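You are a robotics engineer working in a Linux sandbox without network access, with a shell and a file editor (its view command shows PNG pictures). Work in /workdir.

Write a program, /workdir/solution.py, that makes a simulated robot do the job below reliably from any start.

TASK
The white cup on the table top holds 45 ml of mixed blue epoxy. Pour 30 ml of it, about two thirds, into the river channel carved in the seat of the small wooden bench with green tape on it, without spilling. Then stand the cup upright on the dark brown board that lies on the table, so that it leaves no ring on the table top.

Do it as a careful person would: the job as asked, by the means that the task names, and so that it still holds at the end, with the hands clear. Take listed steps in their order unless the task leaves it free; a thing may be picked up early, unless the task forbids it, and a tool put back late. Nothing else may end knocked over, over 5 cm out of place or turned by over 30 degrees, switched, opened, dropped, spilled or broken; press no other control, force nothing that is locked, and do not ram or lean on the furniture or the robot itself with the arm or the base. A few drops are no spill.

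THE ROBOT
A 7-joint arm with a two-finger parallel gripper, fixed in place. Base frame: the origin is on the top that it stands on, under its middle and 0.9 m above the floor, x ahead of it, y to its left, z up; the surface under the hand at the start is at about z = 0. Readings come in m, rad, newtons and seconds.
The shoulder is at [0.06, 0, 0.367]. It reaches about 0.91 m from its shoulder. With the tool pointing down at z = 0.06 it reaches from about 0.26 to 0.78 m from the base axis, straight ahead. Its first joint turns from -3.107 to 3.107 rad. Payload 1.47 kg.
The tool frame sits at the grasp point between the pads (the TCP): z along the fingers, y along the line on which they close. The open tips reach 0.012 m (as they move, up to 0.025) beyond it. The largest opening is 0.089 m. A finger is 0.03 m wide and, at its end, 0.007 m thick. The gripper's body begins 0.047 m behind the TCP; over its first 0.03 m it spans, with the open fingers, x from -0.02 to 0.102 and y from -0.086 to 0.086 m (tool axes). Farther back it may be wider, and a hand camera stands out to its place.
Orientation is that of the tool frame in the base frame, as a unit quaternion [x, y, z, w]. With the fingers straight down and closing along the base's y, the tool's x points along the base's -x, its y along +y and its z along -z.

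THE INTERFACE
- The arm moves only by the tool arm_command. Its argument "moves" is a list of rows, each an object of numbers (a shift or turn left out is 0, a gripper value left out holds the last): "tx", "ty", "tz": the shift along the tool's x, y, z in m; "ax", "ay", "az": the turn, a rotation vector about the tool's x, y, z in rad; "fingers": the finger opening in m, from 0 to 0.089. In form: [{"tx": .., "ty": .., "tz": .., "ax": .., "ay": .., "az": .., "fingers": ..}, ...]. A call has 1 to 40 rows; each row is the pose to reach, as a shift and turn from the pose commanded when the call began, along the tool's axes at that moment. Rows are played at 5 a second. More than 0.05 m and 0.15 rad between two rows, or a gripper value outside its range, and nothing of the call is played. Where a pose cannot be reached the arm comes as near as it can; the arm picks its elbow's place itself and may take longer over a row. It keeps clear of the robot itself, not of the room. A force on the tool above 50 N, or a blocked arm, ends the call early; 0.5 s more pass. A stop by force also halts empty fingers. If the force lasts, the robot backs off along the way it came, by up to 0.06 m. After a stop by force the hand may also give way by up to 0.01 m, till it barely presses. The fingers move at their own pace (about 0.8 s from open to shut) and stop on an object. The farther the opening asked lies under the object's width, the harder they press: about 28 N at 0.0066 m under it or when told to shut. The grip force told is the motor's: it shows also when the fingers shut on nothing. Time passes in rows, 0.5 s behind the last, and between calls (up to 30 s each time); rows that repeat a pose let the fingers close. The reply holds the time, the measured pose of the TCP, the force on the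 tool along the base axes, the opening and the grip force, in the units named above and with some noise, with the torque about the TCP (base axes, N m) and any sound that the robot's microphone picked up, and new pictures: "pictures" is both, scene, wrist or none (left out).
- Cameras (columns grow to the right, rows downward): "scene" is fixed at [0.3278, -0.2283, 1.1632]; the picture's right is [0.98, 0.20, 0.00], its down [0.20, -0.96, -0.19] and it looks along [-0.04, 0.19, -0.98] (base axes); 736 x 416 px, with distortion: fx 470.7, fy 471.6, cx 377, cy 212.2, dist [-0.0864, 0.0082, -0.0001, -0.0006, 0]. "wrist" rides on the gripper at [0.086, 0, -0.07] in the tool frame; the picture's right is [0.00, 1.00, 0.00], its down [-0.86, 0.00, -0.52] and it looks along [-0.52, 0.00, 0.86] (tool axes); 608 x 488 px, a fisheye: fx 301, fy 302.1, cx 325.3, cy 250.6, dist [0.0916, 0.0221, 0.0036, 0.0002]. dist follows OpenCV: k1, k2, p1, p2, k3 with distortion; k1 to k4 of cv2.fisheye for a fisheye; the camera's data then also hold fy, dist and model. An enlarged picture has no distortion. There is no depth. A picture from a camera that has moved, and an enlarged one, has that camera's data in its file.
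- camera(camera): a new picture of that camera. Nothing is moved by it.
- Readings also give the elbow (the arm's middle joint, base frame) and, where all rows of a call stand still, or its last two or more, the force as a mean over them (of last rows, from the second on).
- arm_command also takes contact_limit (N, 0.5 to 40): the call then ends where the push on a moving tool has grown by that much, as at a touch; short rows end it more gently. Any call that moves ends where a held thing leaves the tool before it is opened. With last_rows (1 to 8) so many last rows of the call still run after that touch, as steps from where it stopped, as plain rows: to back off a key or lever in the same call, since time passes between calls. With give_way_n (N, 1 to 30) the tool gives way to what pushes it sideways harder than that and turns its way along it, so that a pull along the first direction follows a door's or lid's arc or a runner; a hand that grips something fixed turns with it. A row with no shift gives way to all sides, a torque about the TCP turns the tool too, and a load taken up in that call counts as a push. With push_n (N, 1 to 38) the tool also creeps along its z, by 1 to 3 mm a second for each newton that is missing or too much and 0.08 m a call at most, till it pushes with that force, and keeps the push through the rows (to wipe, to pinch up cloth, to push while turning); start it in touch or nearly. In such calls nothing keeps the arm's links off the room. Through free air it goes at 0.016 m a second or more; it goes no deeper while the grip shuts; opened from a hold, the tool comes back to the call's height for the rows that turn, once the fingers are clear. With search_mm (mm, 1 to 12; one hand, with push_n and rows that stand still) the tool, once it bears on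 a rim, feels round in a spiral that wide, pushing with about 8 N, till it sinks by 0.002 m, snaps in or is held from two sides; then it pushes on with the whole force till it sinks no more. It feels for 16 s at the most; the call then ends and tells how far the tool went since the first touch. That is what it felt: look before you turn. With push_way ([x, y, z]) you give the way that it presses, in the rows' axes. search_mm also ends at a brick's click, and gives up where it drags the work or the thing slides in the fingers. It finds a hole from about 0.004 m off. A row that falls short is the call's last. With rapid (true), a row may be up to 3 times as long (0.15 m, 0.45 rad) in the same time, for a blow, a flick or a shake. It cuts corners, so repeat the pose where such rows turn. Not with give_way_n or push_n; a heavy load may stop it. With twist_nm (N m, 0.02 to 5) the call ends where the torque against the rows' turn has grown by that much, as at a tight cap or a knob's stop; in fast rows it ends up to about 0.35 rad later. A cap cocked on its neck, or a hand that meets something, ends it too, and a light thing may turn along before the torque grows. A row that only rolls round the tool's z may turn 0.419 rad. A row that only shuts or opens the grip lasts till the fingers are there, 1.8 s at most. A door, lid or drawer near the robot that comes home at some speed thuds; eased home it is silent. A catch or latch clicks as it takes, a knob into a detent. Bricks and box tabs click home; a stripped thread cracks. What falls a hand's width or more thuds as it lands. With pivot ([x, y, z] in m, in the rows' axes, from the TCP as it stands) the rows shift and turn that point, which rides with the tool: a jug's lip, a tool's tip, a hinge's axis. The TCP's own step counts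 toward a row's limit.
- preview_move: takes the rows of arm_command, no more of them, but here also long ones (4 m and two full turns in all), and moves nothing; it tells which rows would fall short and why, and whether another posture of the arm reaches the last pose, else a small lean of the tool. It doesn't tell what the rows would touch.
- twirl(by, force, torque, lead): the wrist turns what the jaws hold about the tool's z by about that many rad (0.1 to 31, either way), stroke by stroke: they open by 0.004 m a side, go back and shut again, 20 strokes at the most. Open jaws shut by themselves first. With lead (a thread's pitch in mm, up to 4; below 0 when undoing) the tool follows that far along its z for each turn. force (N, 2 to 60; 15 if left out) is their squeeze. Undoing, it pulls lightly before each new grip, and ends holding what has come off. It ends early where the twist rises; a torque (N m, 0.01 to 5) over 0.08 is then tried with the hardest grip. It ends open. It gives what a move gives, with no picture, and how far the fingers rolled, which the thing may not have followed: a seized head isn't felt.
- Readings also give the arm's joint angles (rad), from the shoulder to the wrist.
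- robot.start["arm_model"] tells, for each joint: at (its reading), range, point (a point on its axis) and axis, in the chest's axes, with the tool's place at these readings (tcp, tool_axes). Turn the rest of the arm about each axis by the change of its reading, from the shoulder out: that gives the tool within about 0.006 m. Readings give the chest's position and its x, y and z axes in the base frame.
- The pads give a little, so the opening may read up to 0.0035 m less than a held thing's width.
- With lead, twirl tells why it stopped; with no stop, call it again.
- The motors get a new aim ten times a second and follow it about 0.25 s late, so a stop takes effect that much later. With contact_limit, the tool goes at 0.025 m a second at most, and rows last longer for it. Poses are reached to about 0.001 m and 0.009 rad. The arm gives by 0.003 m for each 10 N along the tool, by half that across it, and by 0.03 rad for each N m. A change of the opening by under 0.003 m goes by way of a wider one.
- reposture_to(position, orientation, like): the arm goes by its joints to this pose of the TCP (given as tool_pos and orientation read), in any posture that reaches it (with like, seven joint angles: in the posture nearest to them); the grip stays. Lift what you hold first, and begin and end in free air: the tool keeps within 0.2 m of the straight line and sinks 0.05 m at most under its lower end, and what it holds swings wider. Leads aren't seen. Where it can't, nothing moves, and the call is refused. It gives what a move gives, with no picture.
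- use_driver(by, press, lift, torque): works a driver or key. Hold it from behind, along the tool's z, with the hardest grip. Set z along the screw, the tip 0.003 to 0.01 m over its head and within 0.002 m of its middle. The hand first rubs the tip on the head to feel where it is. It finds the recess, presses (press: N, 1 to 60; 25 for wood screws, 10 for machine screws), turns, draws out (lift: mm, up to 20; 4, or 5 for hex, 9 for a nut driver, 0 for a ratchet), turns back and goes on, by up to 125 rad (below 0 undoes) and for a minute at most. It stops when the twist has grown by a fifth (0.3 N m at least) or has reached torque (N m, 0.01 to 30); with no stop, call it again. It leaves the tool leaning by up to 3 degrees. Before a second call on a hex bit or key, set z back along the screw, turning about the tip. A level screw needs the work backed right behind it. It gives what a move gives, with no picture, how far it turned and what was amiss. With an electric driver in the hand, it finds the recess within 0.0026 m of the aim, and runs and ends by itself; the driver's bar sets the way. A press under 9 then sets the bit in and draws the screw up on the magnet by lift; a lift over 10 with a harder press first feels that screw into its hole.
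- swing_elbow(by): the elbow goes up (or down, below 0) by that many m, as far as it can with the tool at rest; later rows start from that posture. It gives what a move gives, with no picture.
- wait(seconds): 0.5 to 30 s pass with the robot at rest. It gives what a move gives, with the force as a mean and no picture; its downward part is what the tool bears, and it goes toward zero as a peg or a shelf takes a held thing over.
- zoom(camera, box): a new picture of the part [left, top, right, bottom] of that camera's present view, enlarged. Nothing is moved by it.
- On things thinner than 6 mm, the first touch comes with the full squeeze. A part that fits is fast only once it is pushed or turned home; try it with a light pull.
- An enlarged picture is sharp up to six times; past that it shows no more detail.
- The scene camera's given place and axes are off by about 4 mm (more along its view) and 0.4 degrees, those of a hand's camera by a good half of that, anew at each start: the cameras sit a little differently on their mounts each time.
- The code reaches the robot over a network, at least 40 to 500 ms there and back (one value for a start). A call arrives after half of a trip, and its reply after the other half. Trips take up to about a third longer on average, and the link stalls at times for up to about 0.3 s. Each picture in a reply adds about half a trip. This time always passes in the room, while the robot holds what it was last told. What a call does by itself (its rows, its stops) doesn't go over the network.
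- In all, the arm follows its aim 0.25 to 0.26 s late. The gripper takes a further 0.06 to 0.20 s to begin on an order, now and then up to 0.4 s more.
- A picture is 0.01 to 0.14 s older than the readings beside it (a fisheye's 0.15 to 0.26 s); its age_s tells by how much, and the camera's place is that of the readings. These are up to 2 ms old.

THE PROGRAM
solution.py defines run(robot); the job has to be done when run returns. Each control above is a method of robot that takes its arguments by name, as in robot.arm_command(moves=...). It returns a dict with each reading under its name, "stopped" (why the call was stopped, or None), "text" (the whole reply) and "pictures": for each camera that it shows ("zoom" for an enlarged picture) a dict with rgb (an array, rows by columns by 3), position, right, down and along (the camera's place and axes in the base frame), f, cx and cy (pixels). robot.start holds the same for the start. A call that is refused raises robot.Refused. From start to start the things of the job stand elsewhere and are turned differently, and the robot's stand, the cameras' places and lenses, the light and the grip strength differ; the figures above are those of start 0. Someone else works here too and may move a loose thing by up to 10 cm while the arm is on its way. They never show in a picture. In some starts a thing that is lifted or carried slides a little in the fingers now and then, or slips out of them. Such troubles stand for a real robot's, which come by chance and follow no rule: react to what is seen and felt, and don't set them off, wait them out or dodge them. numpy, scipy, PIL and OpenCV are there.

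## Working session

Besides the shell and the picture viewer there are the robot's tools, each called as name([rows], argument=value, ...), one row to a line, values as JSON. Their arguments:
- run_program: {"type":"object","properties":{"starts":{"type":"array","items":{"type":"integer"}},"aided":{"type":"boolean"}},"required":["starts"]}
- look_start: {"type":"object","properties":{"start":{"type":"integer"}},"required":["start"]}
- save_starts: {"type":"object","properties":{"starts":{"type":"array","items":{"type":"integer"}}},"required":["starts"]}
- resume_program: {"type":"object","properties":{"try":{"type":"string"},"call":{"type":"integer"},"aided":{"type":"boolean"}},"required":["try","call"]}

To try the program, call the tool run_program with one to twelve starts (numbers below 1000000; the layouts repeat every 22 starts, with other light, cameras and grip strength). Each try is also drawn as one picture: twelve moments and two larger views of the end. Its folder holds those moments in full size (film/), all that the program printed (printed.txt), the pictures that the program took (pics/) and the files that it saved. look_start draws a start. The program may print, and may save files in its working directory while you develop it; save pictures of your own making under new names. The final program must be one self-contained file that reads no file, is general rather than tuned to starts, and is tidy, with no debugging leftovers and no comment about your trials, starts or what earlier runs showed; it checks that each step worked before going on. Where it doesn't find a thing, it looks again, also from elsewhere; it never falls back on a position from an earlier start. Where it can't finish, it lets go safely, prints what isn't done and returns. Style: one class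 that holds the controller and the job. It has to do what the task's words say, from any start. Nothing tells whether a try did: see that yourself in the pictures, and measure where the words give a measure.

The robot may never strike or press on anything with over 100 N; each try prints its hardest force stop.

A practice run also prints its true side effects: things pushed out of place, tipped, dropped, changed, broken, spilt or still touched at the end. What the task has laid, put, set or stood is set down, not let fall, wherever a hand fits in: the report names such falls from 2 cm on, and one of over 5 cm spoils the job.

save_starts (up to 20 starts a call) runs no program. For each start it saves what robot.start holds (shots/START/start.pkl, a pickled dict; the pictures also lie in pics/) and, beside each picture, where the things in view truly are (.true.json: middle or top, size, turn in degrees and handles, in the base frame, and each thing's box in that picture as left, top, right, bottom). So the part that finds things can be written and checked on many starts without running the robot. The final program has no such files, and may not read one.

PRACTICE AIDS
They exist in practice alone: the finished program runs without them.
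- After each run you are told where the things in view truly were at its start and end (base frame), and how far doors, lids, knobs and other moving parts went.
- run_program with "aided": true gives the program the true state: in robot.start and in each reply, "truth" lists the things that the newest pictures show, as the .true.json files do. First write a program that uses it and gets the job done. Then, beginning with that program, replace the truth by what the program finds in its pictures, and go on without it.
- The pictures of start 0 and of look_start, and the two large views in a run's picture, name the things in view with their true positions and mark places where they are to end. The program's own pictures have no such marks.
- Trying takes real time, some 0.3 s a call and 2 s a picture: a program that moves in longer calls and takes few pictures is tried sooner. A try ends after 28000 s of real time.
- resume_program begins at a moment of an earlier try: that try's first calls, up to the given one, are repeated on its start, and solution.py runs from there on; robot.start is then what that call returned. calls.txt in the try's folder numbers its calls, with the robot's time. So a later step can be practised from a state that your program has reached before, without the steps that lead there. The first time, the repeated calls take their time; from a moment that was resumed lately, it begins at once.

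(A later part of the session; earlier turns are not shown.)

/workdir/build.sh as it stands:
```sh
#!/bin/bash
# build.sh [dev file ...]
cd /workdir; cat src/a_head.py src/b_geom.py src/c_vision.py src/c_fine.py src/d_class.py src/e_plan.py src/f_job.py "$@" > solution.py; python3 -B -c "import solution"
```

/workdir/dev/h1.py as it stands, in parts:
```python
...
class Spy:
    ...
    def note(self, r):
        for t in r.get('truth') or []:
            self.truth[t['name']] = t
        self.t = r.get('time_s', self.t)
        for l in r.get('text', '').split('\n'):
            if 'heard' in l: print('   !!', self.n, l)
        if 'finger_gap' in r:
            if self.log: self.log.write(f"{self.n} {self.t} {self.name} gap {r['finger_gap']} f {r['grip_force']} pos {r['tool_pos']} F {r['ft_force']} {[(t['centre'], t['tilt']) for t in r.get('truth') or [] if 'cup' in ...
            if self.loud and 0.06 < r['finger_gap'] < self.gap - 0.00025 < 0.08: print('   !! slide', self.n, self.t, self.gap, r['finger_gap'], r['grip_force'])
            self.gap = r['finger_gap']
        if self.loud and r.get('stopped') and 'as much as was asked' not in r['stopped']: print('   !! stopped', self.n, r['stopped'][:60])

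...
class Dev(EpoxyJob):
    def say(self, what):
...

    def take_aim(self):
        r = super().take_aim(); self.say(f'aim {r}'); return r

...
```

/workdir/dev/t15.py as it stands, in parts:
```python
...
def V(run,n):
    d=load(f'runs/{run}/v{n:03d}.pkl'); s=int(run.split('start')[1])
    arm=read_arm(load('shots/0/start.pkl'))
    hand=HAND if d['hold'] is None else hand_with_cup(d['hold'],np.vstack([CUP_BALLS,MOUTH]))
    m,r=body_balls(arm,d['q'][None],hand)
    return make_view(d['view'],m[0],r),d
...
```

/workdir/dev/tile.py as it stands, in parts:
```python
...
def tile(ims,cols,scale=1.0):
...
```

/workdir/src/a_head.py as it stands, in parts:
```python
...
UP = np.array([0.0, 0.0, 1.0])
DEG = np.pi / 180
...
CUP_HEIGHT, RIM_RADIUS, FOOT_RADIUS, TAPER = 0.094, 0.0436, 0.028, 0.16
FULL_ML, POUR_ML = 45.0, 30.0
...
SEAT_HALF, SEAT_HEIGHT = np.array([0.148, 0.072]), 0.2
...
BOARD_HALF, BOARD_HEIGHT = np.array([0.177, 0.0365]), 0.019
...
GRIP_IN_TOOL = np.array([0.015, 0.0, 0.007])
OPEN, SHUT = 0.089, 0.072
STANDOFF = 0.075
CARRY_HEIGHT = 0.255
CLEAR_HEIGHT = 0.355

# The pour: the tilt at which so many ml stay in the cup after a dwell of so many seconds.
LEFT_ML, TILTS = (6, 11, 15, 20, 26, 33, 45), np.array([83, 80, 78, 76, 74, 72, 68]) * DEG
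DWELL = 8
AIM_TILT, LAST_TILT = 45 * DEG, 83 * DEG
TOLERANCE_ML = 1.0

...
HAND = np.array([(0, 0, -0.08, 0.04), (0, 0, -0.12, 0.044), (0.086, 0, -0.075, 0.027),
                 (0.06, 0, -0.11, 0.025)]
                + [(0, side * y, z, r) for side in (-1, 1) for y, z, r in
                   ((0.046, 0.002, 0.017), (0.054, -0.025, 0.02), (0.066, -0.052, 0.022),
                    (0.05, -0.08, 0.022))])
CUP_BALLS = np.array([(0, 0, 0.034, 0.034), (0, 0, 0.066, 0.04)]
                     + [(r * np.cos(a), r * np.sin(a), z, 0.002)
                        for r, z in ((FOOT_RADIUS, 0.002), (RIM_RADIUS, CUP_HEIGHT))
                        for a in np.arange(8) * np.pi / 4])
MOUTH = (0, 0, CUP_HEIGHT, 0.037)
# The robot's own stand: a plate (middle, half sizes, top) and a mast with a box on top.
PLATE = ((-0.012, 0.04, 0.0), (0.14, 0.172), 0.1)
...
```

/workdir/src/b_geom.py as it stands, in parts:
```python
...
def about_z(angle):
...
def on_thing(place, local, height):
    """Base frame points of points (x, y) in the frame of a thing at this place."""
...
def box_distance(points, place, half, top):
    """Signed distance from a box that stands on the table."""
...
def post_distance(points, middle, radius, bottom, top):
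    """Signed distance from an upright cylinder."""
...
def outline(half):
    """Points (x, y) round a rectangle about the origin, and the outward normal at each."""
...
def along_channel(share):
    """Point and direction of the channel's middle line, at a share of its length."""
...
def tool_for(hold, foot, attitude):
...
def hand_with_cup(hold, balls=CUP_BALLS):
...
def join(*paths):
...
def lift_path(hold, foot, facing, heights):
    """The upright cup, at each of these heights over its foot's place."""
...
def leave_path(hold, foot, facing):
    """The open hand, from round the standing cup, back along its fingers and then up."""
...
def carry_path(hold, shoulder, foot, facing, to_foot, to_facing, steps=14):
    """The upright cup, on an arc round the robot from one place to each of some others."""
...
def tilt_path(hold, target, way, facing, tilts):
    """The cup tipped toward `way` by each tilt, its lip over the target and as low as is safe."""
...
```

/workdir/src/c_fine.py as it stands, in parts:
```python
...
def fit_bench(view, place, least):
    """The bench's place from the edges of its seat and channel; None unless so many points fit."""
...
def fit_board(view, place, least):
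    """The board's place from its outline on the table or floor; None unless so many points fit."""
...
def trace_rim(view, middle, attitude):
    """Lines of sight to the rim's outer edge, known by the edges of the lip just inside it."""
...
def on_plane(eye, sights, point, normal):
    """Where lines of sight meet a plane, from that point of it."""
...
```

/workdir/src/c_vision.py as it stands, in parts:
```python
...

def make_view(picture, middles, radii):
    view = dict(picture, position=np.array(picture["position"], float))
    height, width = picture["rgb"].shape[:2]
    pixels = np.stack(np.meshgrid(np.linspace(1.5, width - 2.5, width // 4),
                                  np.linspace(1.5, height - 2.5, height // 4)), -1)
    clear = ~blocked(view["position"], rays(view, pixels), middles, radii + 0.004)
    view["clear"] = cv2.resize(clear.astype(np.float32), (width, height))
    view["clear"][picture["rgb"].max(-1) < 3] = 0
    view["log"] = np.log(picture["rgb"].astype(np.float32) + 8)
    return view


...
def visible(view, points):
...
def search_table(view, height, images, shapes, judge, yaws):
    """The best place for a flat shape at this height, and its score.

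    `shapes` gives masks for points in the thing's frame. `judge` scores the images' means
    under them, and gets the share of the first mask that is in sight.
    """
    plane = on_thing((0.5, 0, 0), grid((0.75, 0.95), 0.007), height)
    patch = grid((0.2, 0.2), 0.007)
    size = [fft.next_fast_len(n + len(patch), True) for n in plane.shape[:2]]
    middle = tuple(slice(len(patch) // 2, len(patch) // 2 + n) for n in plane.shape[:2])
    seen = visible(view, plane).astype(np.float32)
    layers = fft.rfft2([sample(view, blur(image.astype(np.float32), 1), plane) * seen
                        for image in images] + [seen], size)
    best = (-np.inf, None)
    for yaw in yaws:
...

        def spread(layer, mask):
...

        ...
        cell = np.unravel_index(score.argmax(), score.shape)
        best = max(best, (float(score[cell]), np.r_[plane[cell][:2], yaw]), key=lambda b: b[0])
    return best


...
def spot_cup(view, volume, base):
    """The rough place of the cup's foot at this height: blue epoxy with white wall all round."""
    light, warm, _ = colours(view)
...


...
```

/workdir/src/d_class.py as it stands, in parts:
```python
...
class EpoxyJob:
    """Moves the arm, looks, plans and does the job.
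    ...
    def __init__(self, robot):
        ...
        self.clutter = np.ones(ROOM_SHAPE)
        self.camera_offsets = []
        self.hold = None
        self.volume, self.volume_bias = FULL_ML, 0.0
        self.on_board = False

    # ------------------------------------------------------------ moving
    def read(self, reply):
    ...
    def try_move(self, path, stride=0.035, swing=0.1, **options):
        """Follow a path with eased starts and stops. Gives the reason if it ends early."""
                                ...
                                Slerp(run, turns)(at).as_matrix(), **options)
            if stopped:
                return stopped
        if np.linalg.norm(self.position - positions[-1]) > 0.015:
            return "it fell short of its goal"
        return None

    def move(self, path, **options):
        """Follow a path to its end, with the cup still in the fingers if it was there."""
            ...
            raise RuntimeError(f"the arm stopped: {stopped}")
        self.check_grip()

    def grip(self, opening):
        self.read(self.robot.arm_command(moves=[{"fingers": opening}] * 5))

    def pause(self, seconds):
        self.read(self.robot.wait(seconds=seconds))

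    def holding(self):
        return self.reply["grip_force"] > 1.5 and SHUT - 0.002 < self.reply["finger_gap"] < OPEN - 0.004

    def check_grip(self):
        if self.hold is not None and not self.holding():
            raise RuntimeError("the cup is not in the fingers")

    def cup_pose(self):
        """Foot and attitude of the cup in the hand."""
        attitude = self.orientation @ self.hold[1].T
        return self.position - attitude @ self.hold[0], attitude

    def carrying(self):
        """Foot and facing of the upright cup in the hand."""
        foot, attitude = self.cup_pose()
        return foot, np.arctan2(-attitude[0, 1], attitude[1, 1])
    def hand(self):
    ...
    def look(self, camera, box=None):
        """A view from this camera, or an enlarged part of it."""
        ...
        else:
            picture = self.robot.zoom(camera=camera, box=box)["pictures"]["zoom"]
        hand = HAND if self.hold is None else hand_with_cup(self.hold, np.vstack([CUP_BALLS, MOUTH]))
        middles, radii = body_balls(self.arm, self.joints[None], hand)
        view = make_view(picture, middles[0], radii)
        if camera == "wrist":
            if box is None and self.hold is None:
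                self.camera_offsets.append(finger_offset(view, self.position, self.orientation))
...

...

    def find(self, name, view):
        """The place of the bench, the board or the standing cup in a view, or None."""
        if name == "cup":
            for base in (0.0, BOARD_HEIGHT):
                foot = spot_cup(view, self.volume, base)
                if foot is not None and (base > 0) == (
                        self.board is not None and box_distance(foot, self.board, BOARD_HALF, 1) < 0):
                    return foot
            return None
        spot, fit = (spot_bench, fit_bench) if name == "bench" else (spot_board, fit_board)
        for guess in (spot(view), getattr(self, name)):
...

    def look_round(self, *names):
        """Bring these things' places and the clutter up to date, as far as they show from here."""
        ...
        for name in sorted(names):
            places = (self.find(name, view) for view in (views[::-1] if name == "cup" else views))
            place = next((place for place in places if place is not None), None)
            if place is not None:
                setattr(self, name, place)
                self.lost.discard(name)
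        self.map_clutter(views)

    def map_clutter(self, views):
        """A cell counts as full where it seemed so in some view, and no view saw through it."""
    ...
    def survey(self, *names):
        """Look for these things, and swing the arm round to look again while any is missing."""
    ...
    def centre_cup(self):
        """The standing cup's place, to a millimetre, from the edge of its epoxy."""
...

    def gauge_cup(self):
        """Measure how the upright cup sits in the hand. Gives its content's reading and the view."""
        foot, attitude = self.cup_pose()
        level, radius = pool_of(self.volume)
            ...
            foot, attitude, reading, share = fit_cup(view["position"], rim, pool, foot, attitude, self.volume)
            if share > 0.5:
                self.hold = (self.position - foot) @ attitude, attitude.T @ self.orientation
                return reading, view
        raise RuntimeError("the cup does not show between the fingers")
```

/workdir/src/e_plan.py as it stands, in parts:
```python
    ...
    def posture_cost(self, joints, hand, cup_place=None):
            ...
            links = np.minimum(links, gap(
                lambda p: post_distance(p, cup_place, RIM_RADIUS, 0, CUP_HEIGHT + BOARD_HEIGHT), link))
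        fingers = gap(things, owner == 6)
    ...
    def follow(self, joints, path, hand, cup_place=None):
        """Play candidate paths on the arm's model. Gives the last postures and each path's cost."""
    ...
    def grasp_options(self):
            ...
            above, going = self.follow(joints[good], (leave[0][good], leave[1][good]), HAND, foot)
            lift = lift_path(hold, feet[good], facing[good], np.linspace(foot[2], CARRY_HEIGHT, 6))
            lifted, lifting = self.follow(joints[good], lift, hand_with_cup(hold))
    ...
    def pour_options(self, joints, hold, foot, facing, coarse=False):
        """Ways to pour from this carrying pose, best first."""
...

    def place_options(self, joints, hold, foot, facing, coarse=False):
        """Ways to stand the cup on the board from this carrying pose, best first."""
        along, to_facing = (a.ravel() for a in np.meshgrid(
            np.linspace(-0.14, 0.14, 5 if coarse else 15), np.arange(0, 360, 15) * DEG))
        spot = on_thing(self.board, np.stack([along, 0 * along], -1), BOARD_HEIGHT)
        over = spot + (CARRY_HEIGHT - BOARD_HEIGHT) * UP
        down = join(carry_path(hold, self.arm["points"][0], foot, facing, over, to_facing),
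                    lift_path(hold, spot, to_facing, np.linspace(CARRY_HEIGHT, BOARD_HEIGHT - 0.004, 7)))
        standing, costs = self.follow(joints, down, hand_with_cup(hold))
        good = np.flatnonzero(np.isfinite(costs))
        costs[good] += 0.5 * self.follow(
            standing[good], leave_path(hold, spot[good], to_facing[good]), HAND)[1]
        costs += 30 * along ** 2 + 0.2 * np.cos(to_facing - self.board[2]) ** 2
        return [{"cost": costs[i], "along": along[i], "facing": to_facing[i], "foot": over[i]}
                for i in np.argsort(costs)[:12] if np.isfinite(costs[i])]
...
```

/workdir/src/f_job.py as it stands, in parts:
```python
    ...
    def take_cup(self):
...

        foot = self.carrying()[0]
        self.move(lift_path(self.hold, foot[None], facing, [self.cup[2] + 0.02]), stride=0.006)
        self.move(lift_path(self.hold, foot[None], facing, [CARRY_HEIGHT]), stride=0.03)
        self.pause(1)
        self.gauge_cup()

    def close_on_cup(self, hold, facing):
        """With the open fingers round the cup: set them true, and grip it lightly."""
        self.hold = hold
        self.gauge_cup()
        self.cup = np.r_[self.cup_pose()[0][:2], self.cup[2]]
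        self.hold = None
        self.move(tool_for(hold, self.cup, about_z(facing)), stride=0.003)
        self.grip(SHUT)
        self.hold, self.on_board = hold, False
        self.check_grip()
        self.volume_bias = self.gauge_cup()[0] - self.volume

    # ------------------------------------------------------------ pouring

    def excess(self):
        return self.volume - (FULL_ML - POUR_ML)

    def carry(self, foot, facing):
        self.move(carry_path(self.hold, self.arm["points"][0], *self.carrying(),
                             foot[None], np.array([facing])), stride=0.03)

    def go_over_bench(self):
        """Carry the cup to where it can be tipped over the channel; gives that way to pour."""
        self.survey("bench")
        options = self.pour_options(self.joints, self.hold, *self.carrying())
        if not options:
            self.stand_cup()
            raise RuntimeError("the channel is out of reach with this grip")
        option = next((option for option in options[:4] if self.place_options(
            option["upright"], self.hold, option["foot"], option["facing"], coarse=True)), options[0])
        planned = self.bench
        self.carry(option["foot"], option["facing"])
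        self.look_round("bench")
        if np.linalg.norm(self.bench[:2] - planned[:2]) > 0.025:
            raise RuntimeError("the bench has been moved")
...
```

```bash
cd /workdir && cp -r src /tmp/src_v1 && python3 - <<'E'
import re
def sub(f, a, b, n=1):
    s=open(f).read(); assert s.count(a)==n, (f, a, s.count(a)); open(f,'w').write(s.replace(a,b))

# ---- constants
f='src/a_head.py'
sub(f,'''OPEN, SHUT = 0.089, 0.072
''','''OPEN, SHUT = 0.089, 0.072
# A cup that slides to a narrower part lets the gap shrink by SLACK. The fingers then close by
# TIGHTEN, the least step that they make without opening first.
SLACK, TIGHTEN = 0.0009, 0.0031
''')
sub(f,'''TOLERANCE_ML = 1.0''','''TOLERANCE_ML = 2.0''')
sub(f,'''MOUTH = (0, 0, CUP_HEIGHT, 0.037)
''','''CUP_OUTLINE = np.vstack([CUP_BALLS, (0, 0, CUP_HEIGHT, 0.037)])
''')

# ---- vision
f='src/c_vision.py'
sub(f,'''def make_view(picture, middles, radii):
    view = dict(picture, position=np.array(picture["position"], float))
''','''def make_view(picture, middles, radii):
    """A view of a picture, or of another view, in which these balls block the sight."""
    view = dict(picture, position=np.array(picture["position"], float))
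''')
sub(f,'''cv2.resize(clear.astype(np.float32), (width, height))''','''cv2.resize(clear.astype(np.float32), (width, height)) * picture.get("clear", 1)''')
sub(f,'''    """The rough place of the cup's foot at this height: blue epoxy with white wall all round."""''',
      '''    """A score and the rough place of a cup's foot at this height: blue with white wall all round."""''')
sub(f,'''key=lambda b: b[0])
    return best[1]
''','''key=lambda b: b[0])
    return best
''')

# ---- class
f='src/d_class.py'
sub(f,'''        self.camera_offsets = []
        self.hold = None
        self.volume, self.volume_bias = FULL_ML, 0.0
        self.on_board = False
''','''        self.camera_offsets, self.scene_shift = [], np.zeros(3)
        self.opening, self.press = OPEN, 0.0
        self.hold = self.rim_mark = self.pose_bias = None
        self.volume, self.volume_bias = FULL_ML, None
        self.on_board = False
''')
sub(f,'''        if stopped:
            raise RuntimeError(f"the arm stopped: {stopped}")
        self.check_grip()

    def grip(self, opening):
''','''        self.check_grip()
        if stopped:
            raise RuntimeError(f"the arm stopped: {stopped}")

    def grip(self, opening):
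        self.opening = opening
''')
sub(f,'''    def holding(self):
        return self.reply["grip_force"] > 1.5 and SHUT - 0.002 < self.reply["finger_gap"] < OPEN - 0.004

    def check_grip(self):
        if self.hold is not None and not self.holding():
            raise RuntimeError("the cup is not in the fingers")
''','''    def check_grip(self):
        """Tighten the grip on a cup that has slid, and make sure that it is still there."""
        if self.hold is None:
            return
        if self.reply["grip_force"] < 1.5:
            self.pause(1)
        if self.reply["finger_gap"] - self.opening < self.press - SLACK:
            self.grip(self.opening - TIGHTEN)
        if self.reply["grip_force"] < 1.5:
            self.hold = None
            raise RuntimeError("the cup is not in the fingers")
''')
sub(f,'''        hand = HAND if self.hold is None else hand_with_cup(self.hold, np.vstack([CUP_BALLS, MOUTH]))
''','''        hand = HAND if self.hold is None else hand_with_cup(self.hold, CUP_OUTLINE)
''')
sub(f,'''        if camera == "wrist":
            if box is None''','''        if camera == "scene":
            view["position"] += self.scene_shift
        else:
            if box is None''')
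sub(f,'''    def find(self, name, view):
        """The place of the bench, the board or the standing cup in a view, or None."""
        if name == "cup":
            for base in (0.0, BOARD_HEIGHT):
                foot = spot_cup(view, self.volume, base)
                if foot is not None and (base > 0) == (
                        self.board is not None and box_distance(foot, self.board, BOARD_HALF, 1) < 0):
                    return foot
            return None
''','''    def support(self, point):
        """The height of what lies under a point: the seat, the board or the table top."""
        for place, half, top in ((self.bench, SEAT_HALF, SEAT_HEIGHT), (self.board, BOARD_HALF, BOARD_HEIGHT)):
            if place is not None and box_distance(point, place, half, 1) < 0:
                return top
        return 0.0

    def find(self, name, view):
        """The place of the bench, the board or the standing cup in a view, or None."""
        if name == "cup":
            spots = [spot_cup(view, self.volume, base) for base in (0.0, BOARD_HEIGHT, SEAT_HEIGHT)]
            spots = [(score, foot) for score, foot in spots
                     if foot is not None and abs(foot[2] - self.support(foot)) < 0.001]
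            return max(spots, key=lambda spot: spot[0], default=(0, None))[1]
''')
sub(f,'''            places = (self.find(name, view) for view in (views[::-1] if name == "cup" else views))
            place = next((place for place in places if place is not None), None)
            if place is not None:
                setattr(self, name, place)
                self.lost.discard(name)
        self.map_clutter(views)
''','''            place, near = (self.find(name, view) for view in views)
            if place is None or name == "cup" and near is not None:
                place = near
            elif name == "board" and near is not None and np.linalg.norm((near - place)[:2]) < 0.03:
                # The hand's camera is the truer one, so the scene camera's place is drawn toward it.
                shift = 0.6 * (near - place) * (1, 1, 0)
                place, self.scene_shift = place + shift, self.scene_shift + shift
            if place is not None:
                setattr(self, name, place)
                self.lost.discard(name)
        self.map_clutter(views)
''')
sub(f,'''    def gauge_cup(self):
        """Measure how the upright cup sits in the hand. Gives its content's reading and the view."""
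''','''    def gauge_cup(self, base=None):
        """Measure how the upright cup sits in the hand. Gives its content's reading and the view.

        With the height of a base on which it stands, the measure's own error is learnt.
        """
''')
sub(f,'''            if share > 0.5:
                self.hold = (self.position - foot) @ attitude, attitude.T @ self.orientation
                return reading, view
        raise RuntimeError("the cup does not show between the fingers")
''','''            if share > 0.5:
                if base is not None:
                    mouth = foot + CUP_HEIGHT * attitude[:, 2]
                    upright = about_z(np.arctan2(-attitude[0, 1], attitude[1, 1]))
                    self.pose_bias = (np.r_[mouth[:2], base] - foot) @ attitude, attitude.T @ upright
                foot, attitude = foot + attitude @ self.pose_bias[0], attitude @ self.pose_bias[1]
                self.hold = (self.position - foot) @ attitude, attitude.T @ self.orientation
                self.rim_mark = self.mark_rim(view)
                return reading, view
        raise RuntimeError("the cup does not show between the fingers")

    def mark_rim(self, view):
        """Where a view puts the middle of the rim, in the held cup's frame; NaN if it is unclear."""
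        foot, attitude = self.cup_pose()
        mouth = foot + CUP_HEIGHT * attitude[:, 2]
        rim = on_plane(view["position"], trace_rim(view, mouth, attitude), mouth, attitude[:, 2]) @ attitude
        if len(rim) < 50:
            return np.full(2, np.nan)
        return least_squares(lambda x: np.linalg.norm((rim[:, :2] - x[:2]) / x[2:], axis=1) - 1,
                             (0, 0, RIM_RADIUS, RIM_RADIUS), loss="soft_l1", f_scale=0.005, x_scale=0.001).x[:2]

    def sits_still(self, view):
        """Whether the cup sits in the hand as it did when it was last gauged."""
        return np.linalg.norm(self.mark_rim(view) - self.rim_mark) < 0.0016

    def check_board(self, wrist):
        """The board's place anew, from what shows round the cup. It stays if too little is in sight."""
        hidden = True
        for least in (14, 25):
            view = wrist if least == 14 else self.look("scene")
            if self.hold is None:
                view = make_view(view, self.cup + CUP_OUTLINE[:, :3], CUP_OUTLINE[:, 3])
            place = fit_board(view, self.board, least)
            if place is not None:
                self.board = place
                return
            edge = on_thing(self.board, outline(BOARD_HALF)[0][None], BOARD_HEIGHT)
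            hidden &= visible(view, edge).sum() < 2 * least
        if not hidden:
            self.lost.add("board")
            raise RuntimeError("the board does not show under the cup")
''')

# ---- planning
f='src/e_plan.py'
sub(f,'''lambda p: post_distance(p, cup_place, RIM_RADIUS, 0, CUP_HEIGHT + BOARD_HEIGHT), link))''',
      '''lambda p: post_distance(p, cup_place, RIM_RADIUS, 0, cup_place[2] + CUP_HEIGHT + 0.01), link))''')
sub(f,'''np.linspace(foot[2], CARRY_HEIGHT, 6))''','''np.linspace(foot[2] + 0.02, CARRY_HEIGHT, 6))''')
sub(f,'''    def place_options(self, joints, hold, foot, facing, coarse=False):
        """Ways to stand the cup on the board from this carrying pose, best first."""
        along, to_facing = (a.ravel() for a in np.meshgrid(
            np.linspace(-0.14, 0.14, 5 if coarse else 15), np.arange(0, 360, 15) * DEG))
        spot = on_thing(self.board, np.stack([along, 0 * along], -1), BOARD_HEIGHT)
        over = spot + (CARRY_HEIGHT - BOARD_HEIGHT) * UP
        down = join(carry_path(hold, self.arm["points"][0], foot, facing, over, to_facing),
                    lift_path(hold, spot, to_facing, np.linspace(CARRY_HEIGHT, BOARD_HEIGHT - 0.004, 7)))
        standing, costs = self.follow(joints, down, hand_with_cup(hold))
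        good = np.flatnonzero(np.isfinite(costs))
        costs[good] += 0.5 * self.follow(
            standing[good], leave_path(hold, spot[good], to_facing[good]), HAND)[1]
        costs += 30 * along ** 2 + 0.2 * np.cos(to_facing - self.board[2]) ** 2
''','''    def standing_costs(self, joints, hold, foot, facing, spots, to_facings):
        """The cost of carrying the cup to each spot, standing it there and leaving it."""
        over = spots * (1, 1, 0) + CARRY_HEIGHT * UP
        down = join(carry_path(hold, self.arm["points"][0], foot, facing, over, to_facings),
                    lift_path(hold, spots, to_facings, np.linspace(CARRY_HEIGHT, spots[0, 2] - 0.004, 7)))
        standing, costs = self.follow(joints, down, hand_with_cup(hold))
        good = np.flatnonzero(np.isfinite(costs))
        costs[good] += 0.5 * self.follow(
            standing[good], leave_path(hold, spots[good], to_facings[good]), HAND)[1]
        return costs

    def place_options(self, joints, hold, foot, facing, coarse=False):
        """Ways to stand the cup on the board from this carrying pose, best first."""
        along, to_facing = (a.ravel() for a in np.meshgrid(
            np.linspace(-0.14, 0.14, 5 if coarse else 15), np.arange(0, 360, 15) * DEG))
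        spots = on_thing(self.board, np.stack([along, 0 * along], -1), BOARD_HEIGHT)
        over = spots + (CARRY_HEIGHT - BOARD_HEIGHT) * UP
        costs = (self.standing_costs(joints, hold, foot, facing, spots, to_facing)
                 + 30 * along ** 2 + 0.3 * np.cos(to_facing - self.board[2]) ** 2)
''')
E
python3 - <<'E'
s=open('/workdir/src/f_job.py').read()
a=s.index('        foot = self.carrying()[0]\n        self.move(lift_path(self.hold, foot[None], facing, [self.cup[2] + 0.02])')
s=s[:a]+'''        foot = self.carrying()[0]
        self.move(lift_path(self.hold, foot[None], facing, [self.cup[2] + 0.02]), stride=0.006)
        self.move(lift_path(self.hold, foot[None], facing, [CARRY_HEIGHT]), stride=0.03)

    def close_on_cup(self, hold, facing):
        """With the open fingers round the cup: set them true, and grip it lightly."""
        self.hold = hold
        try:
            self.gauge_cup(self.cup[2])
            self.cup = self.cup_pose()[0]
        finally:
            self.hold = None
        self.move(tool_for(hold, self.cup, about_z(facing)), stride=0.003)
        self.grip(SHUT)
        if self.reply["grip_force"] < 3:
            raise RuntimeError("the fingers missed the cup")
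        self.hold, self.press, self.on_board = hold, self.reply["finger_gap"] - SHUT, False
        self.gauge_cup(self.cup[2])

    # ------------------------------------------------------------ pouring

    def excess(self):
        return self.volume - (FULL_ML - POUR_ML)

    def carry(self, foot, facing):
        self.move(carry_path(self.hold, self.arm["points"][0], *self.carrying(),
                             foot[None], np.array([facing])), stride=0.03)

    def go_over_bench(self):
        """Carry the cup to where it can be tipped over the channel; gives that way to pour."""
        self.survey("bench")
        self.gauge_cup()
        options = self.pour_options(self.joints, self.hold, *self.carrying())
        if not options:
            self.stand_cup()
            raise RuntimeError("the channel is out of reach with this grip")
        option = next((option for option in options[:4] if self.place_options(
            option["upright"], self.hold, option["foot"], option["facing"], coarse=True)), options[0])
        planned = self.bench
        self.carry(option["foot"], option["facing"])
        self.look_round("bench")
        if np.linalg.norm(self.bench[:2] - planned[:2]) > 0.025:
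            raise RuntimeError("the bench has been moved")
        return option

    def measure_content(self):
        """Hold the cup truly upright and read what is in it. The full cup sets the scale."""
        for _ in range(4):
            self.pause(2)
            reading = self.gauge_cup()[0]
            if self.cup_pose()[1][2, 2] > np.cos(1.5 * DEG):
                if self.volume_bias is None:
                    self.volume_bias = reading - FULL_ML
                self.volume = reading - self.volume_bias
                return
            foot, facing = self.carrying()
            self.move(tool_for(self.hold, foot, about_z(facing)), swing=0.05)
        raise RuntimeError("the cup does not stay upright in the fingers")

    def tilt(self, option, start, end, swing):
        """Tip the cup from one tilt to another, with its lip over the channel all the way."""
        target = on_thing(self.bench, along_channel(option["share"])[0], SEAT_HEIGHT)
        self.move(tilt_path(self.hold, target[None], np.array([option["way"]]),
                            np.array([option["facing"]]), np.linspace(start, end, 8)[1:]),
                  stride=0.02, swing=swing)

    def take_aim(self, view):
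        """With the cup half tipped, the channel shows beyond its lip: find it anew."""
        place = fit_bench(view, self.bench, 40)
        if place is None:
            self.lost.add("bench")
            raise RuntimeError("the channel does not show under the cup")
        self.bench = place

    def pour_once(self, option, deepest):
        """Tip the cup by stages and stand it up again. Breaks off where it slides in the fingers."""
        tilt = AIM_TILT
        self.tilt(option, 0, tilt, 0.08)
        onset = np.interp(self.volume, LEFT_ML, TILTS) - 4 * DEG
        for goal, swing, dwell in ((onset, 0.05, 0.5), (deepest - 2 * DEG, 0.005, 2), (deepest, 0.005, DWELL)):
            view = self.look("wrist")
            if not self.sits_still(view):
                break
            if tilt == AIM_TILT:
                self.take_aim(view)
            self.volume = min(self.volume, np.interp(-goal, -TILTS, LEFT_ML))
            self.tilt(option, tilt, goal, swing)
            self.pause(dwell)
            tilt = goal
        if tilt > onset:
            self.tilt(option, tilt, DRIP_TILT, 0.05)
            self.pause(1.5)
        self.tilt(option, DRIP_TILT if tilt > onset else tilt, 0, 0.08)
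        return tilt == deepest

    def pour(self):
        """Pour to the tilt that leaves a third in the cup, measure, and pour again if need be."""
        option = self.go_over_bench()
        self.measure_content()
        deepest = aimed = np.interp(FULL_ML - POUR_ML, LEFT_ML, TILTS)
        for _ in range(6):
            if self.excess() < TOLERANCE_ML:
                self.poured = True
                return
            whole = self.pour_once(option, deepest)
            self.measure_content()
            if whole:
                lag = aimed - np.interp(self.volume, LEFT_ML, TILTS)
                deepest = min(deepest + np.clip(0.7 * lag, 0, 2 * DEG), LAST_TILT)
        raise RuntimeError("the pour did not come to its measure")

    # ------------------------------------------------------------ setting the cup down

    def stand_cup(self):
        """Stand the cup on the board, let go, and see that it stands there."""
        self.survey("board")
        options = self.place_options(self.joints, self.hold, *self.carrying())
        if not options:
            raise RuntimeError("the board is out of reach")
        local, facing = (options[0]["along"], 0), np.array([options[0]["facing"]])
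        planned = self.board
        self.carry(options[0]["foot"], facing[0])
        self.look_round("board")
        if np.linalg.norm(self.board[:2] - planned[:2]) > 0.025:
            raise RuntimeError("the board has been moved")
        for height in (0.04, 0.02):
            spot = on_thing(self.board, local, BOARD_HEIGHT)
            self.move(lift_path(self.hold, spot[None], facing, [BOARD_HEIGHT + height]), stride=0.03)
            self.check_board(self.gauge_cup()[1])
        self.set_down(on_thing(self.board, local, BOARD_HEIGHT), facing)
        self.cup = self.centre_cup()
        self.check_board(self.look("wrist"))
        self.withdraw()
        if box_distance(self.cup, self.board, BOARD_HALF, 1) > 0.004 - FOOT_RADIUS:
            raise RuntimeError("the cup is not wholly on the board")
        self.on_board = True

    def set_down(self, spot, facing):
        """Lower the cup until it is felt to stand on the spot, open, and draw the fingers back."""
        self.move(lift_path(self.hold, spot[None], facing, [spot[2] + 0.012]), stride=0.005)
        for _ in range(4):
            touched = self.try_move(lift_path(self.hold, spot[None], facing, [spot[2] - 0.01]),
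                                    stride=0.0015, contact_limit=1.5)
            if touched and self.cup_pose()[0][2] < spot[2] + 0.007:
                self.grip(OPEN)
                self.hold = None
                self.move((self.position - STANDOFF * self.orientation[:, 2], self.orientation), stride=0.01)
                return
            self.check_grip()
        raise RuntimeError("the cup found no footing")

    def put_back(self):
        """Stand the cup where it was taken from."""
        facings = np.arange(0, 360, 15) * DEG
        costs = self.standing_costs(self.joints, self.hold, *self.carrying(),
                                    np.tile(self.cup, (len(facings), 1)), facings)
        if not np.isfinite(costs.min()):
            raise RuntimeError("the cup's first place is out of reach")
        facing = facings[[costs.argmin()]]
        self.carry(np.r_[self.cup[:2], CARRY_HEIGHT], facing[0])
        self.move(lift_path(self.hold, self.cup[None], facing, [self.cup[2] + 0.04]), stride=0.03)
        self.set_down(self.cup, facing)
        self.withdraw()

    def withdraw(self):
        rise = max(CLEAR_HEIGHT - self.position[2], 0)
        self.try_move((self.position + rise * UP, self.orientation))

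    # ------------------------------------------------------------ the whole job

    def attempt(self, step):
        """Do a step, and recover if it fails. Gives the trouble, or None."""
        try:
            step()
            return None
        except (RuntimeError, LookupError, self.robot.Refused) as trouble:
            print(f"Trouble: {trouble}.")
            self.recover()
            return trouble

    def recover(self):
        """After a failed step: lift the cup upright if it is still held, else draw the hand clear."""
        if self.hold is not None:
            foot, attitude = self.cup_pose()
            lip = foot + CUP_HEIGHT * attitude[:, 2]
            try:
                self.move(tool_for(self.hold, np.r_[lip[:2], CARRY_HEIGHT], about_z(self.carrying()[1])),
                          stride=0.02, swing=0.06)
                self.pause(1)
            except RuntimeError as trouble:
                print(f"Trouble: {trouble}.")
        if self.hold is None:
            self.grip(OPEN)
            if self.position[2] < CLEAR_HEIGHT - 0.01 and self.orientation[2, 2] < 0:
                self.try_move((self.position - STANDOFF * self.orientation[:, 2], self.orientation), stride=0.01)
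            self.withdraw()

    def finish(self):
        """Do what is left of the job."""
        if self.hold is None:
            self.take_cup()
        if not self.poured:
            self.pour()
        self.stand_cup()

    def run(self):
        for _ in range(10):
            if not isinstance(self.attempt(self.finish), (RuntimeError, self.robot.Refused)):
                break
        for step in (self.stand_cup, self.put_back, self.put_back):
            if self.hold is not None:
                self.attempt(step)
        gone = FULL_ML - self.volume
        print(f"Poured about {gone:.0f} ml into the channel." if self.poured and abs(gone - POUR_ML) < 4 else
              f"Not done: {POUR_ML:.0f} ml were to be poured; about {gone:.0f} ml have left the cup.")
        print("The cup stands on the board." if self.on_board else "Not done: the cup is not on the board.")


def run(robot):
    EpoxyJob(robot).run()
'''
open('/workdir/src/f_job.py','w').write(s)
def sub(f, a, b, n=1):
    s=open(f).read(); assert s.count(a)==n, (f, a, s.count(a)); open(f,'w').write(s.replace(a,b))
sub('/workdir/src/a_head.py','AIM_TILT, LAST_TILT = 45 * DEG, 83 * DEG','AIM_TILT, DRIP_TILT, LAST_TILT = 45 * DEG, 55 * DEG, 83 * DEG')
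sub('/workdir/src/d_class.py','        self.on_board = False\n','        self.poured = self.on_board = False\n')
E
cd /workdir; sed -i 's/np.vstack(\[CUP_BALLS,MOUTH\])/CUP_OUTLINE/' dev/t15.py; ./build.sh && echo ok
```

```text
ok
```

```bash
cd /workdir && python3 - <<'E'
s=open('dev/h1.py').read()
a=s.index('    def gauge_cup(self):'); b=s.index('    def go_over_bench')
s=s[:a]+'''    def gauge_cup(self, base=None):
        r = super().gauge_cup(base)
        self.say(f"gauge {r[0]:.2f} bias {self.volume_bias or 0:.2f} hold {np.round(self.hold[0] * 1000, 1)} up {np.round(self.hold[1][2], 3)}"); return r

    def sits_still(self, view):
        r = super().sits_still(view)
        self.say(f"still {r} {np.round((self.mark_rim(view) - self.rim_mark) * 1000, 1)}")
        if not r: print('   !! not still', self.robot.n)
        return r

    def grip(self, opening):
        g = self.reply['finger_gap'], self.reply['grip_force']
        super().grip(opening); self.say(f'grip {opening:.4f}')
        if opening < SHUT: print('   !! tighten', self.robot.n, g, f'{opening:.4f}', self.reply['finger_gap'], self.reply['grip_force'])

    def check_board(self, wrist):
        n = self.robot.n; old = self.board
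        super().check_board(wrist); self.say(f"check_board {'wrist' if n == self.robot.n else 'hidden' if old is self.board else 'scene'}")

    def measure_content(self):
        super().measure_content(); self.say(f'VOLUME {self.volume:.1f}')

'''+s[b:]
s=s.replace('''    def take_aim(self):
        r = super().take_aim(); self.say(f'aim {r}'); return r''','''    def take_aim(self, view):
        super().take_aim(view); self.say('aim')''')
s=s.replace("< self.gap - 0.00025 < 0.08: print('   !! slide'","< self.gap - 0.00055 < 0.08 and self.name == 'arm_command': print('   !! slide'")
open('dev/h1.py','w').write(s)
open('dev/x7.py','w').write('''

class Weigh(Dev):
    def weigh(self):
        f = []
        for _ in range(16):
            self.pause(30); f.append(self.reply['mean force'][2])
        return np.mean(f)

    def set_down(self, spot, facing):
        w = self.weigh()
        super().set_down(spot, facing)
        z = self.weigh()
        print(f'WEIGH {z - w:.3f} N (zero {z:.3f}) = {45 - (0.557 - (z - w)) / 0.0112:.1f} ml; gauge {self.volume:.1f} bias {self.volume_bias}')


def run(robot):
    j = Weigh(Spy(robot)); j.run(); j.say('end')
''')
E
./build.sh dev/h1.py dev/x7.py
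```

```text
(no output)
```

run_program(starts=[0,1,6,10,12,13,14,15], aided=true)

```text
start 0: the program ran to its end; ended at 423 s after 117 calls; force stops 0; side effects: mixing cup tipped; spilled 25 ml or g; mixing cup was dropped, not set down; something was spilt; picture: runs/018_start0/film.png
truly, at the start (base frame, m): mixing cup middle [0.636, 0.121, 0.047], turned 14.0 degrees; model bench middle [0.336, -0.207, 0.1], turned 95.0 degrees; walnut offcut middle [0.325, 0.252, 0.01], turned 3.0 degrees; long tape strip middle [0.385, -0.142, 0.178], turned 95.0 degrees
truly, at the end (base frame, m): mixing cup middle [0.535, -0.066, 0.034], turned 46.0 degrees; model bench middle [0.336, -0.207, 0.1], turned 95.0 degrees; walnut offcut middle [0.325, 0.252, 0.01], turned 3.0 degrees; long tape strip middle [0.385, -0.142, 0.178], turned 95.0 degrees; cam clamp lever middle [0.678, 0.026, 0.016], turned to 0.0 degrees (shut 0.0, open 90.0); rasp disc middle [0.667, -0.143, 0.101], turned to 0.0 degrees (shut 0.0, open 360.0)
truly, parts that move: rasp disc turns from 0 (shut) to 360 (open) degrees: 0 at the start, 0 to 0 on the way, 0 at the end; cam clamp lever turns from 0 (shut) to 90 (open) degrees: 0 at the start, 0 to 0 on the way, 0 at the end; grinder switch slides from 0 (shut) to 12 (open) mm: 0 at the start, 0 to 0 on the way, 0 at the end
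   !! 22 heard: thud
   !! slide 22 57.9 0.0741 0.0721 0.1
   !! stopped 22 stopped in row 11: the held thing left the tool; the command
   !! slide 24 61.2 0.0721 0.0688 0.2
   !! tighten 24 (0.0721, 0.2) 0.0689 0.0688 0.2
Trouble: the cup is not in the fingers.
   at ['attempt:1375', 'finish:1404', 'pour:1299', 'go_over_bench:1520', 'go_over_bench:1241', 'carry:1227', 'move:793', 'check_grip:814']
Trouble: the cup does not show where it stood.
   at ['attempt:1375', 'finish:1402', 'take_cup:1195', 'centre_cup:1495', 'centre_cup:927']
Trouble: the cup does not show where it stood.
   at ['attempt:1375', 'finish:1402', 'take_cup:1195', 'centre_cup:1495', 'centre_cup:927']
Trouble: the cup does not show where it stood.
   at ['attempt:1375', 'finish:1402', 'take_cup:1195', 'centre_cup:1495', 'centre_cup:927']
Trouble: the cup does not show where it stood.
   at ['attempt:1375', 'finish:1402', 'take_cup:1195', 'centre_cup:1495', 'centre_cup:927']
Trouble: the cup does not show where it stood.
   at ['attempt:1375', 'finish:1402', 'take_cup:1195', 'centre_cup:1495', 'centre_cup:927']
Trouble: the cup does not show where it stood.
   at ['attempt:1375', 'finish:1402', 'take_cup:1195', 'centre_cup:1495', 'centre_cup:927']
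Trouble: the cup does not show where it stood.
   at ['attempt:1375', 'finish:1402', 'take_cup:1195', 'centre_cup:1495', 'centre_cup:927']
Trouble: the cup does not show where it stood.
   at ['attempt:1375', 'finish:1402', 'take_cup:1195', 'centre_cup:1495', 'centre_cup:927']
Trouble: the cup does not show where it stood.
   at ['attempt:1375', 'finish:1402', 'take_cup:1195', 'centre_cup:1495', 'centre_cup:927']
Not done: 30 ml were to be poured; about 0 ml have left the cup.
Not done: the cup is not on the board.

start 1: the program ran to its end; ended at 1133 s after 95 calls; force stops 0; side effects: none; picture: runs/018_start1/film.png
truly, at the start (base frame, m): mixing cup middle [0.355, 0.043, 0.047], turned 173.0 degrees; model bench middle [0.414, -0.194, 0.1], turned -140.0 degrees; walnut offcut middle [0.558, 0.223, 0.01], turned -174.0 degrees
truly, at the end (base frame, m): mixing cup middle [0.559, 0.222, 0.066], turned -60.0 degrees; model bench middle [0.414, -0.194, 0.1], turned -140.0 degrees; walnut offcut middle [0.558, 0.223, 0.01], turned -174.0 degrees; short tape strip middle [0.46, -0.066, 0.183], turned -140.0 degrees
truly, parts that move: cam clamp lever turns from 0 (shut) to 90 (open) degrees: 0 at the start, 0 to 0 on the way, 0 at the end; rasp disc turns from 0 (shut) to 360 (open) degrees: 0 at the start, 0 to 0 on the way, 0 at the end
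WEIGH 0.269 N (zero -0.009) = 19.3 ml; gauge 16.7 bias 3.036100569446482
Poured about 28 ml into the channel.
The cup stands on the board.

start 6: the program ran to its end; ended at 1131 s after 96 calls; force stops 0; side effects: none; picture: runs/018_start6/film.png
truly, at the start (base frame, m): mixing cup middle [0.48, 0.026, 0.047], turned -2.0 degrees; model bench middle [0.55, 0.484, 0.1], turned 51.0 degrees; walnut offcut middle [0.854, 0.259, 0.01], turned 120.0 degrees; short tape strip middle [0.531, 0.353, 0.183], turned 51.0 degrees; long tape strip middle [0.63, 0.497, 0.178], turned 51.0 degrees
truly, at the end (base frame, m): mixing cup middle [0.83, 0.248, 0.066], turned -64.0 degrees; model bench middle [0.55, 0.484, 0.1], turned 51.0 degrees; walnut offcut middle [0.854, 0.259, 0.01], turned 120.0 degrees; short tape strip middle [0.531, 0.353, 0.183], turned 51.0 degrees; long tape strip middle [0.63, 0.497, 0.178], turned 51.0 degrees
truly, parts that move: rasp disc turns from 0 (shut) to 360 (open) degrees: 0 at the start, 0 to 0 on the way, 0 at the end; cam clamp lever turns from 0 (shut) to 90 (open) degrees: 0 at the start, 0 to 0 on the way, 0 at the end; grinder switch slides from 0 (shut) to 12 (open) mm: 0 at the start, 0 to 0 on the way, 0 at the end
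   !! slide 16 41.7 0.075 0.0739 7.3
   !! slide 17 43.5 0.0739 0.0718 8.0
   !! tighten 17 (0.0739, 7.3) 0.0689 0.0718 8.0
   !! slide 18 46.4 0.0718 0.071 7.0
WEIGH 0.231 N (zero -0.003) = 15.9 ml; gauge 14.7 bias -0.31826240487672663
Poured about 30 ml into the channel.
The cup stands on the board.

start 10: the program ran to its end; ended at 2249 s after 166 calls; force stops 0; side effects: none; picture: runs/018_start10/film.png
truly, at the start (base frame, m): mixing cup middle [0.586, 0.027, 0.047], turned -91.0 degrees; model bench middle [0.251, -0.23, 0.1], turned 9.0 degrees; walnut offcut middle [0.371, 0.096, 0.01], turned 169.0 degrees
truly, at the end (base frame, m): mixing cup middle [0.37, 0.096, 0.066], turned -171.0 degrees; model bench middle [0.251, -0.23, 0.1], turned 9.0 degrees; walnut offcut middle [0.371, 0.096, 0.01], turned 169.0 degrees; long tape strip middle [0.32, -0.275, 0.178], turned 9.0 degrees
truly, parts that move: cam clamp lever turns from 0 (shut) to 90 (open) degrees: 0 at the start, 0 to 0 on the way, 0 at the end; rasp disc turns from 0 (shut) to 360 (open) degrees: 0 at the start, 0 to 0 on the way, 0 at the end; tape tail turns from -8 (shut) to 120 (open) degrees: 0 at the start, 0 to 0 on the way, 0 at the end
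   !! slide 47 144.9 0.0745 0.0732 3.8
   !! slide 48 146.9 0.0732 0.0715 7.9
   !! tighten 48 (0.0732, 3.8) 0.0689 0.0715 7.9
   !! slide 51 152.6 0.0715 0.0707 5.9
   !! slide 52 154.6 0.0707 0.0688 8.6
   !! tighten 52 (0.0707, 5.9) 0.0658 0.0688 8.6
WEIGH 0.237 N (zero 0.004) = 16.4 ml; gauge 14.9 bias 2.7702779909182453
Trouble: the cup does not show where it stood.
   at ['attempt:1375', 'finish:1405', 'stand_cup:1332', 'centre_cup:1495', 'centre_cup:927']
   !! slide 113 1223.9 0.0751 0.0741 7.6
   !! slide 114 1225.9 0.0741 0.0717 9.0
   !! tighten 114 (0.0741, 7.6) 0.0689 0.0717 9.0
WEIGH 0.232 N (zero 0.005) = 16.0 ml; gauge 14.9 bias 2.7702779909182453
Poured about 30 ml into the channel.
The cup stands on the board.

start 12: the program ran to its end; ended at 2214 s after 169 calls; force stops 0; side effects: none; picture: runs/018_start12/film.png
truly, at the start (base frame, m): mixing cup middle [0.3, -0.468, 0.047], turned -172.0 degrees; model bench middle [0.55, -0.642, 0.1], turned -136.0 degrees; walnut offcut middle [0.19, -0.624, 0.01], turned 23.0 degrees; rasp disc middle [0.124, -0.205, 0.101], turned to 0.0 degrees (shut 0.0, open 360.0)
truly, at the end (base frame, m): mixing cup middle [0.181, -0.604, 0.066], turned -156.0 degrees; model bench middle [0.55, -0.642, 0.1], turned -136.0 degrees; walnut offcut middle [0.189, -0.624, 0.01], turned 23.0 degrees; long tape strip middle [0.469, -0.643, 0.178], turned -136.0 degrees
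truly, parts that move: rasp disc turns from 0 (shut) to 360 (open) degrees: 0 at the start, 0 to 0 on the way, 0 at the end; cam clamp lever turns from 0 (shut) to 90 (open) degrees: 0 at the start, 0 to 0 on the way, 0 at the end
   !! slide 22 56.8 0.074 0.0722 2.4
   !! slide 23 58.7 0.0722 0.0705 5.2
   !! tighten 23 (0.0722, 2.4) 0.0689 0.0705 5.2
   !! slide 52 139.7 0.0705 0.0698 3.0
   !! slide 53 141.9 0.0698 0.0682 6.9
   !! tighten 53 (0.0698, 3.0) 0.0658 0.0682 6.9
WEIGH 0.221 N (zero -0.007) = 15.0 ml; gauge 9.2 bias 3.1305155532944298
Trouble: the cup does not show where it stood.
   at ['attempt:1375', 'finish:1405', 'stand_cup:1332', 'centre_cup:1495', 'centre_cup:927']
WEIGH 0.210 N (zero -0.002) = 14.0 ml; gauge 9.2 bias 3.1305155532944298
Not done: 30 ml were to be poured; about 36 ml have left the cup.
The cup stands on the board.

start 13: the program ran to its end; ended at 1147 s after 95 calls; force stops 0; side effects: none; picture: runs/018_start13/film.png
truly, at the start (base frame, m): mixing cup middle [0.272, 0.127, 0.047], turned 22.0 degrees; model bench middle [0.275, -0.257, 0.1], turned -175.0 degrees; walnut offcut middle [0.568, 0.153, 0.01], turned -71.0 degrees; short tape strip middle [0.382, -0.179, 0.183], turned -175.0 degrees; long tape strip middle [0.21, -0.208, 0.178], turned -175.0 degrees
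truly, at the end (base frame, m): mixing cup middle [0.568, 0.155, 0.066], turned -40.0 degrees; model bench middle [0.275, -0.257, 0.1], turned -175.0 degrees; walnut offcut middle [0.568, 0.153, 0.01], turned -71.0 degrees; rasp disc middle [0.767, -0.143, 0.101], turned to 0.0 degrees (shut 0.0, open 360.0); short tape strip middle [0.382, -0.179, 0.183], turned -175.0 degrees; cam clamp lever middle [0.778, 0.026, 0.016], turned to 0.0 degrees (shut 0.0, open 90.0)
truly, parts that move: tape tail turns from -8 (shut) to 120 (open) degrees: 0 at the start, 0 to 0 on the way, 0 at the end; cam clamp lever turns from 0 (shut) to 90 (open) degrees: 0 at the start, 0 to 0 on the way, 0 at the end; rasp disc turns from 0 (shut) to 360 (open) degrees: 0 at the start, 0 to 0 on the way, 0 at the end
WEIGH 0.224 N (zero -0.002) = 15.3 ml; gauge 13.9 bias 1.692273483884918
Poured about 31 ml into the channel.
The cup stands on the board.

start 14: the program ran to its end; ended at 1161 s after 106 calls; force stops 0; side effects: none; picture: runs/018_start14/film.png
truly, at the start (base frame, m): mixing cup middle [0.465, 0.027, 0.047], turned 48.0 degrees; model bench middle [0.336, -0.379, 0.1], turned 72.0 degrees; walnut offcut middle [0.292, 0.319, 0.01], turned 73.0 degrees; long tape strip middle [0.423, -0.339, 0.178], turned 72.0 degrees; short tape strip middle [0.363, -0.509, 0.183], turned 72.0 degrees
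truly, at the end (base frame, m): mixing cup middle [0.291, 0.319, 0.066], turned 42.0 degrees; model bench middle [0.336, -0.379, 0.1], turned 72.0 degrees; walnut offcut middle [0.292, 0.319, 0.01], turned 72.0 degrees
truly, parts that move: cam clamp lever turns from 0 (shut) to 90 (open) degrees: 0 at the start, 0 to 0 on the way, 0 at the end; rasp disc turns from 0 (shut) to 360 (open) degrees: 0 at the start, 0 to 0 on the way, 0 at the end; grinder switch slides from 0 (shut) to 12 (open) mm: 0 at the start, 0 to 0 on the way, 0 at the end; tape tail turns from -8 (shut) to 120 (open) degrees: 0 at the start, 0 to 0 on the way, 0 at the end
   !! not still 33
   !! slide 57 155.2 0.0736 0.0725 3.3
   !! slide 58 157.1 0.0725 0.0707 7.5
   !! tighten 58 (0.0725, 3.3) 0.0689 0.0707 7.5
WEIGH 0.234 N (zero -0.004) = 16.1 ml; gauge 15.3 bias 1.9122986711175827
Poured about 30 ml into the channel.
The cup stands on the board.

start 15: the program ran to its end; ended at 1126 s after 95 calls; force stops 0; side effects: none; picture: runs/018_start15/film.png
truly, at the start (base frame, m): mixing cup middle [0.473, -0.227, 0.047], turned 47.0 degrees; model bench middle [0.879, -0.205, 0.1], turned -108.0 degrees; walnut offcut middle [0.659, -0.563, 0.01], turned 116.0 degrees
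truly, at the end (base frame, m): mixing cup middle [0.66, -0.566, 0.066], turned -105.0 degrees; model bench middle [0.879, -0.205, 0.1], turned -108.0 degrees; walnut offcut middle [0.659, -0.563, 0.01], turned 116.0 degrees; long tape strip middle [0.792, -0.244, 0.178], turned -108.0 degrees
truly, parts that move: rasp disc turns from 0 (shut) to 360 (open) degrees: 0 at the start, 0 to 0 on the way, 0 at the end; cam clamp lever turns from 0 (shut) to 90 (open) degrees: 0 at the start, 0 to 0 on the way, 0 at the end; clamp drawer slides from 0 (shut) to 380 (open) mm: 0 at the start, 0 to 0 on the way, 0 at the end; grinder switch slides from 0 (shut) to 12 (open) mm: 0 at the start, 0 to 0 on the way, 0 at the end
WEIGH 0.252 N (zero 0.001) = 17.8 ml; gauge 15.4 bias 3.1614865575943583
Poured about 30 ml into the channel.
The cup stands on the board.
```

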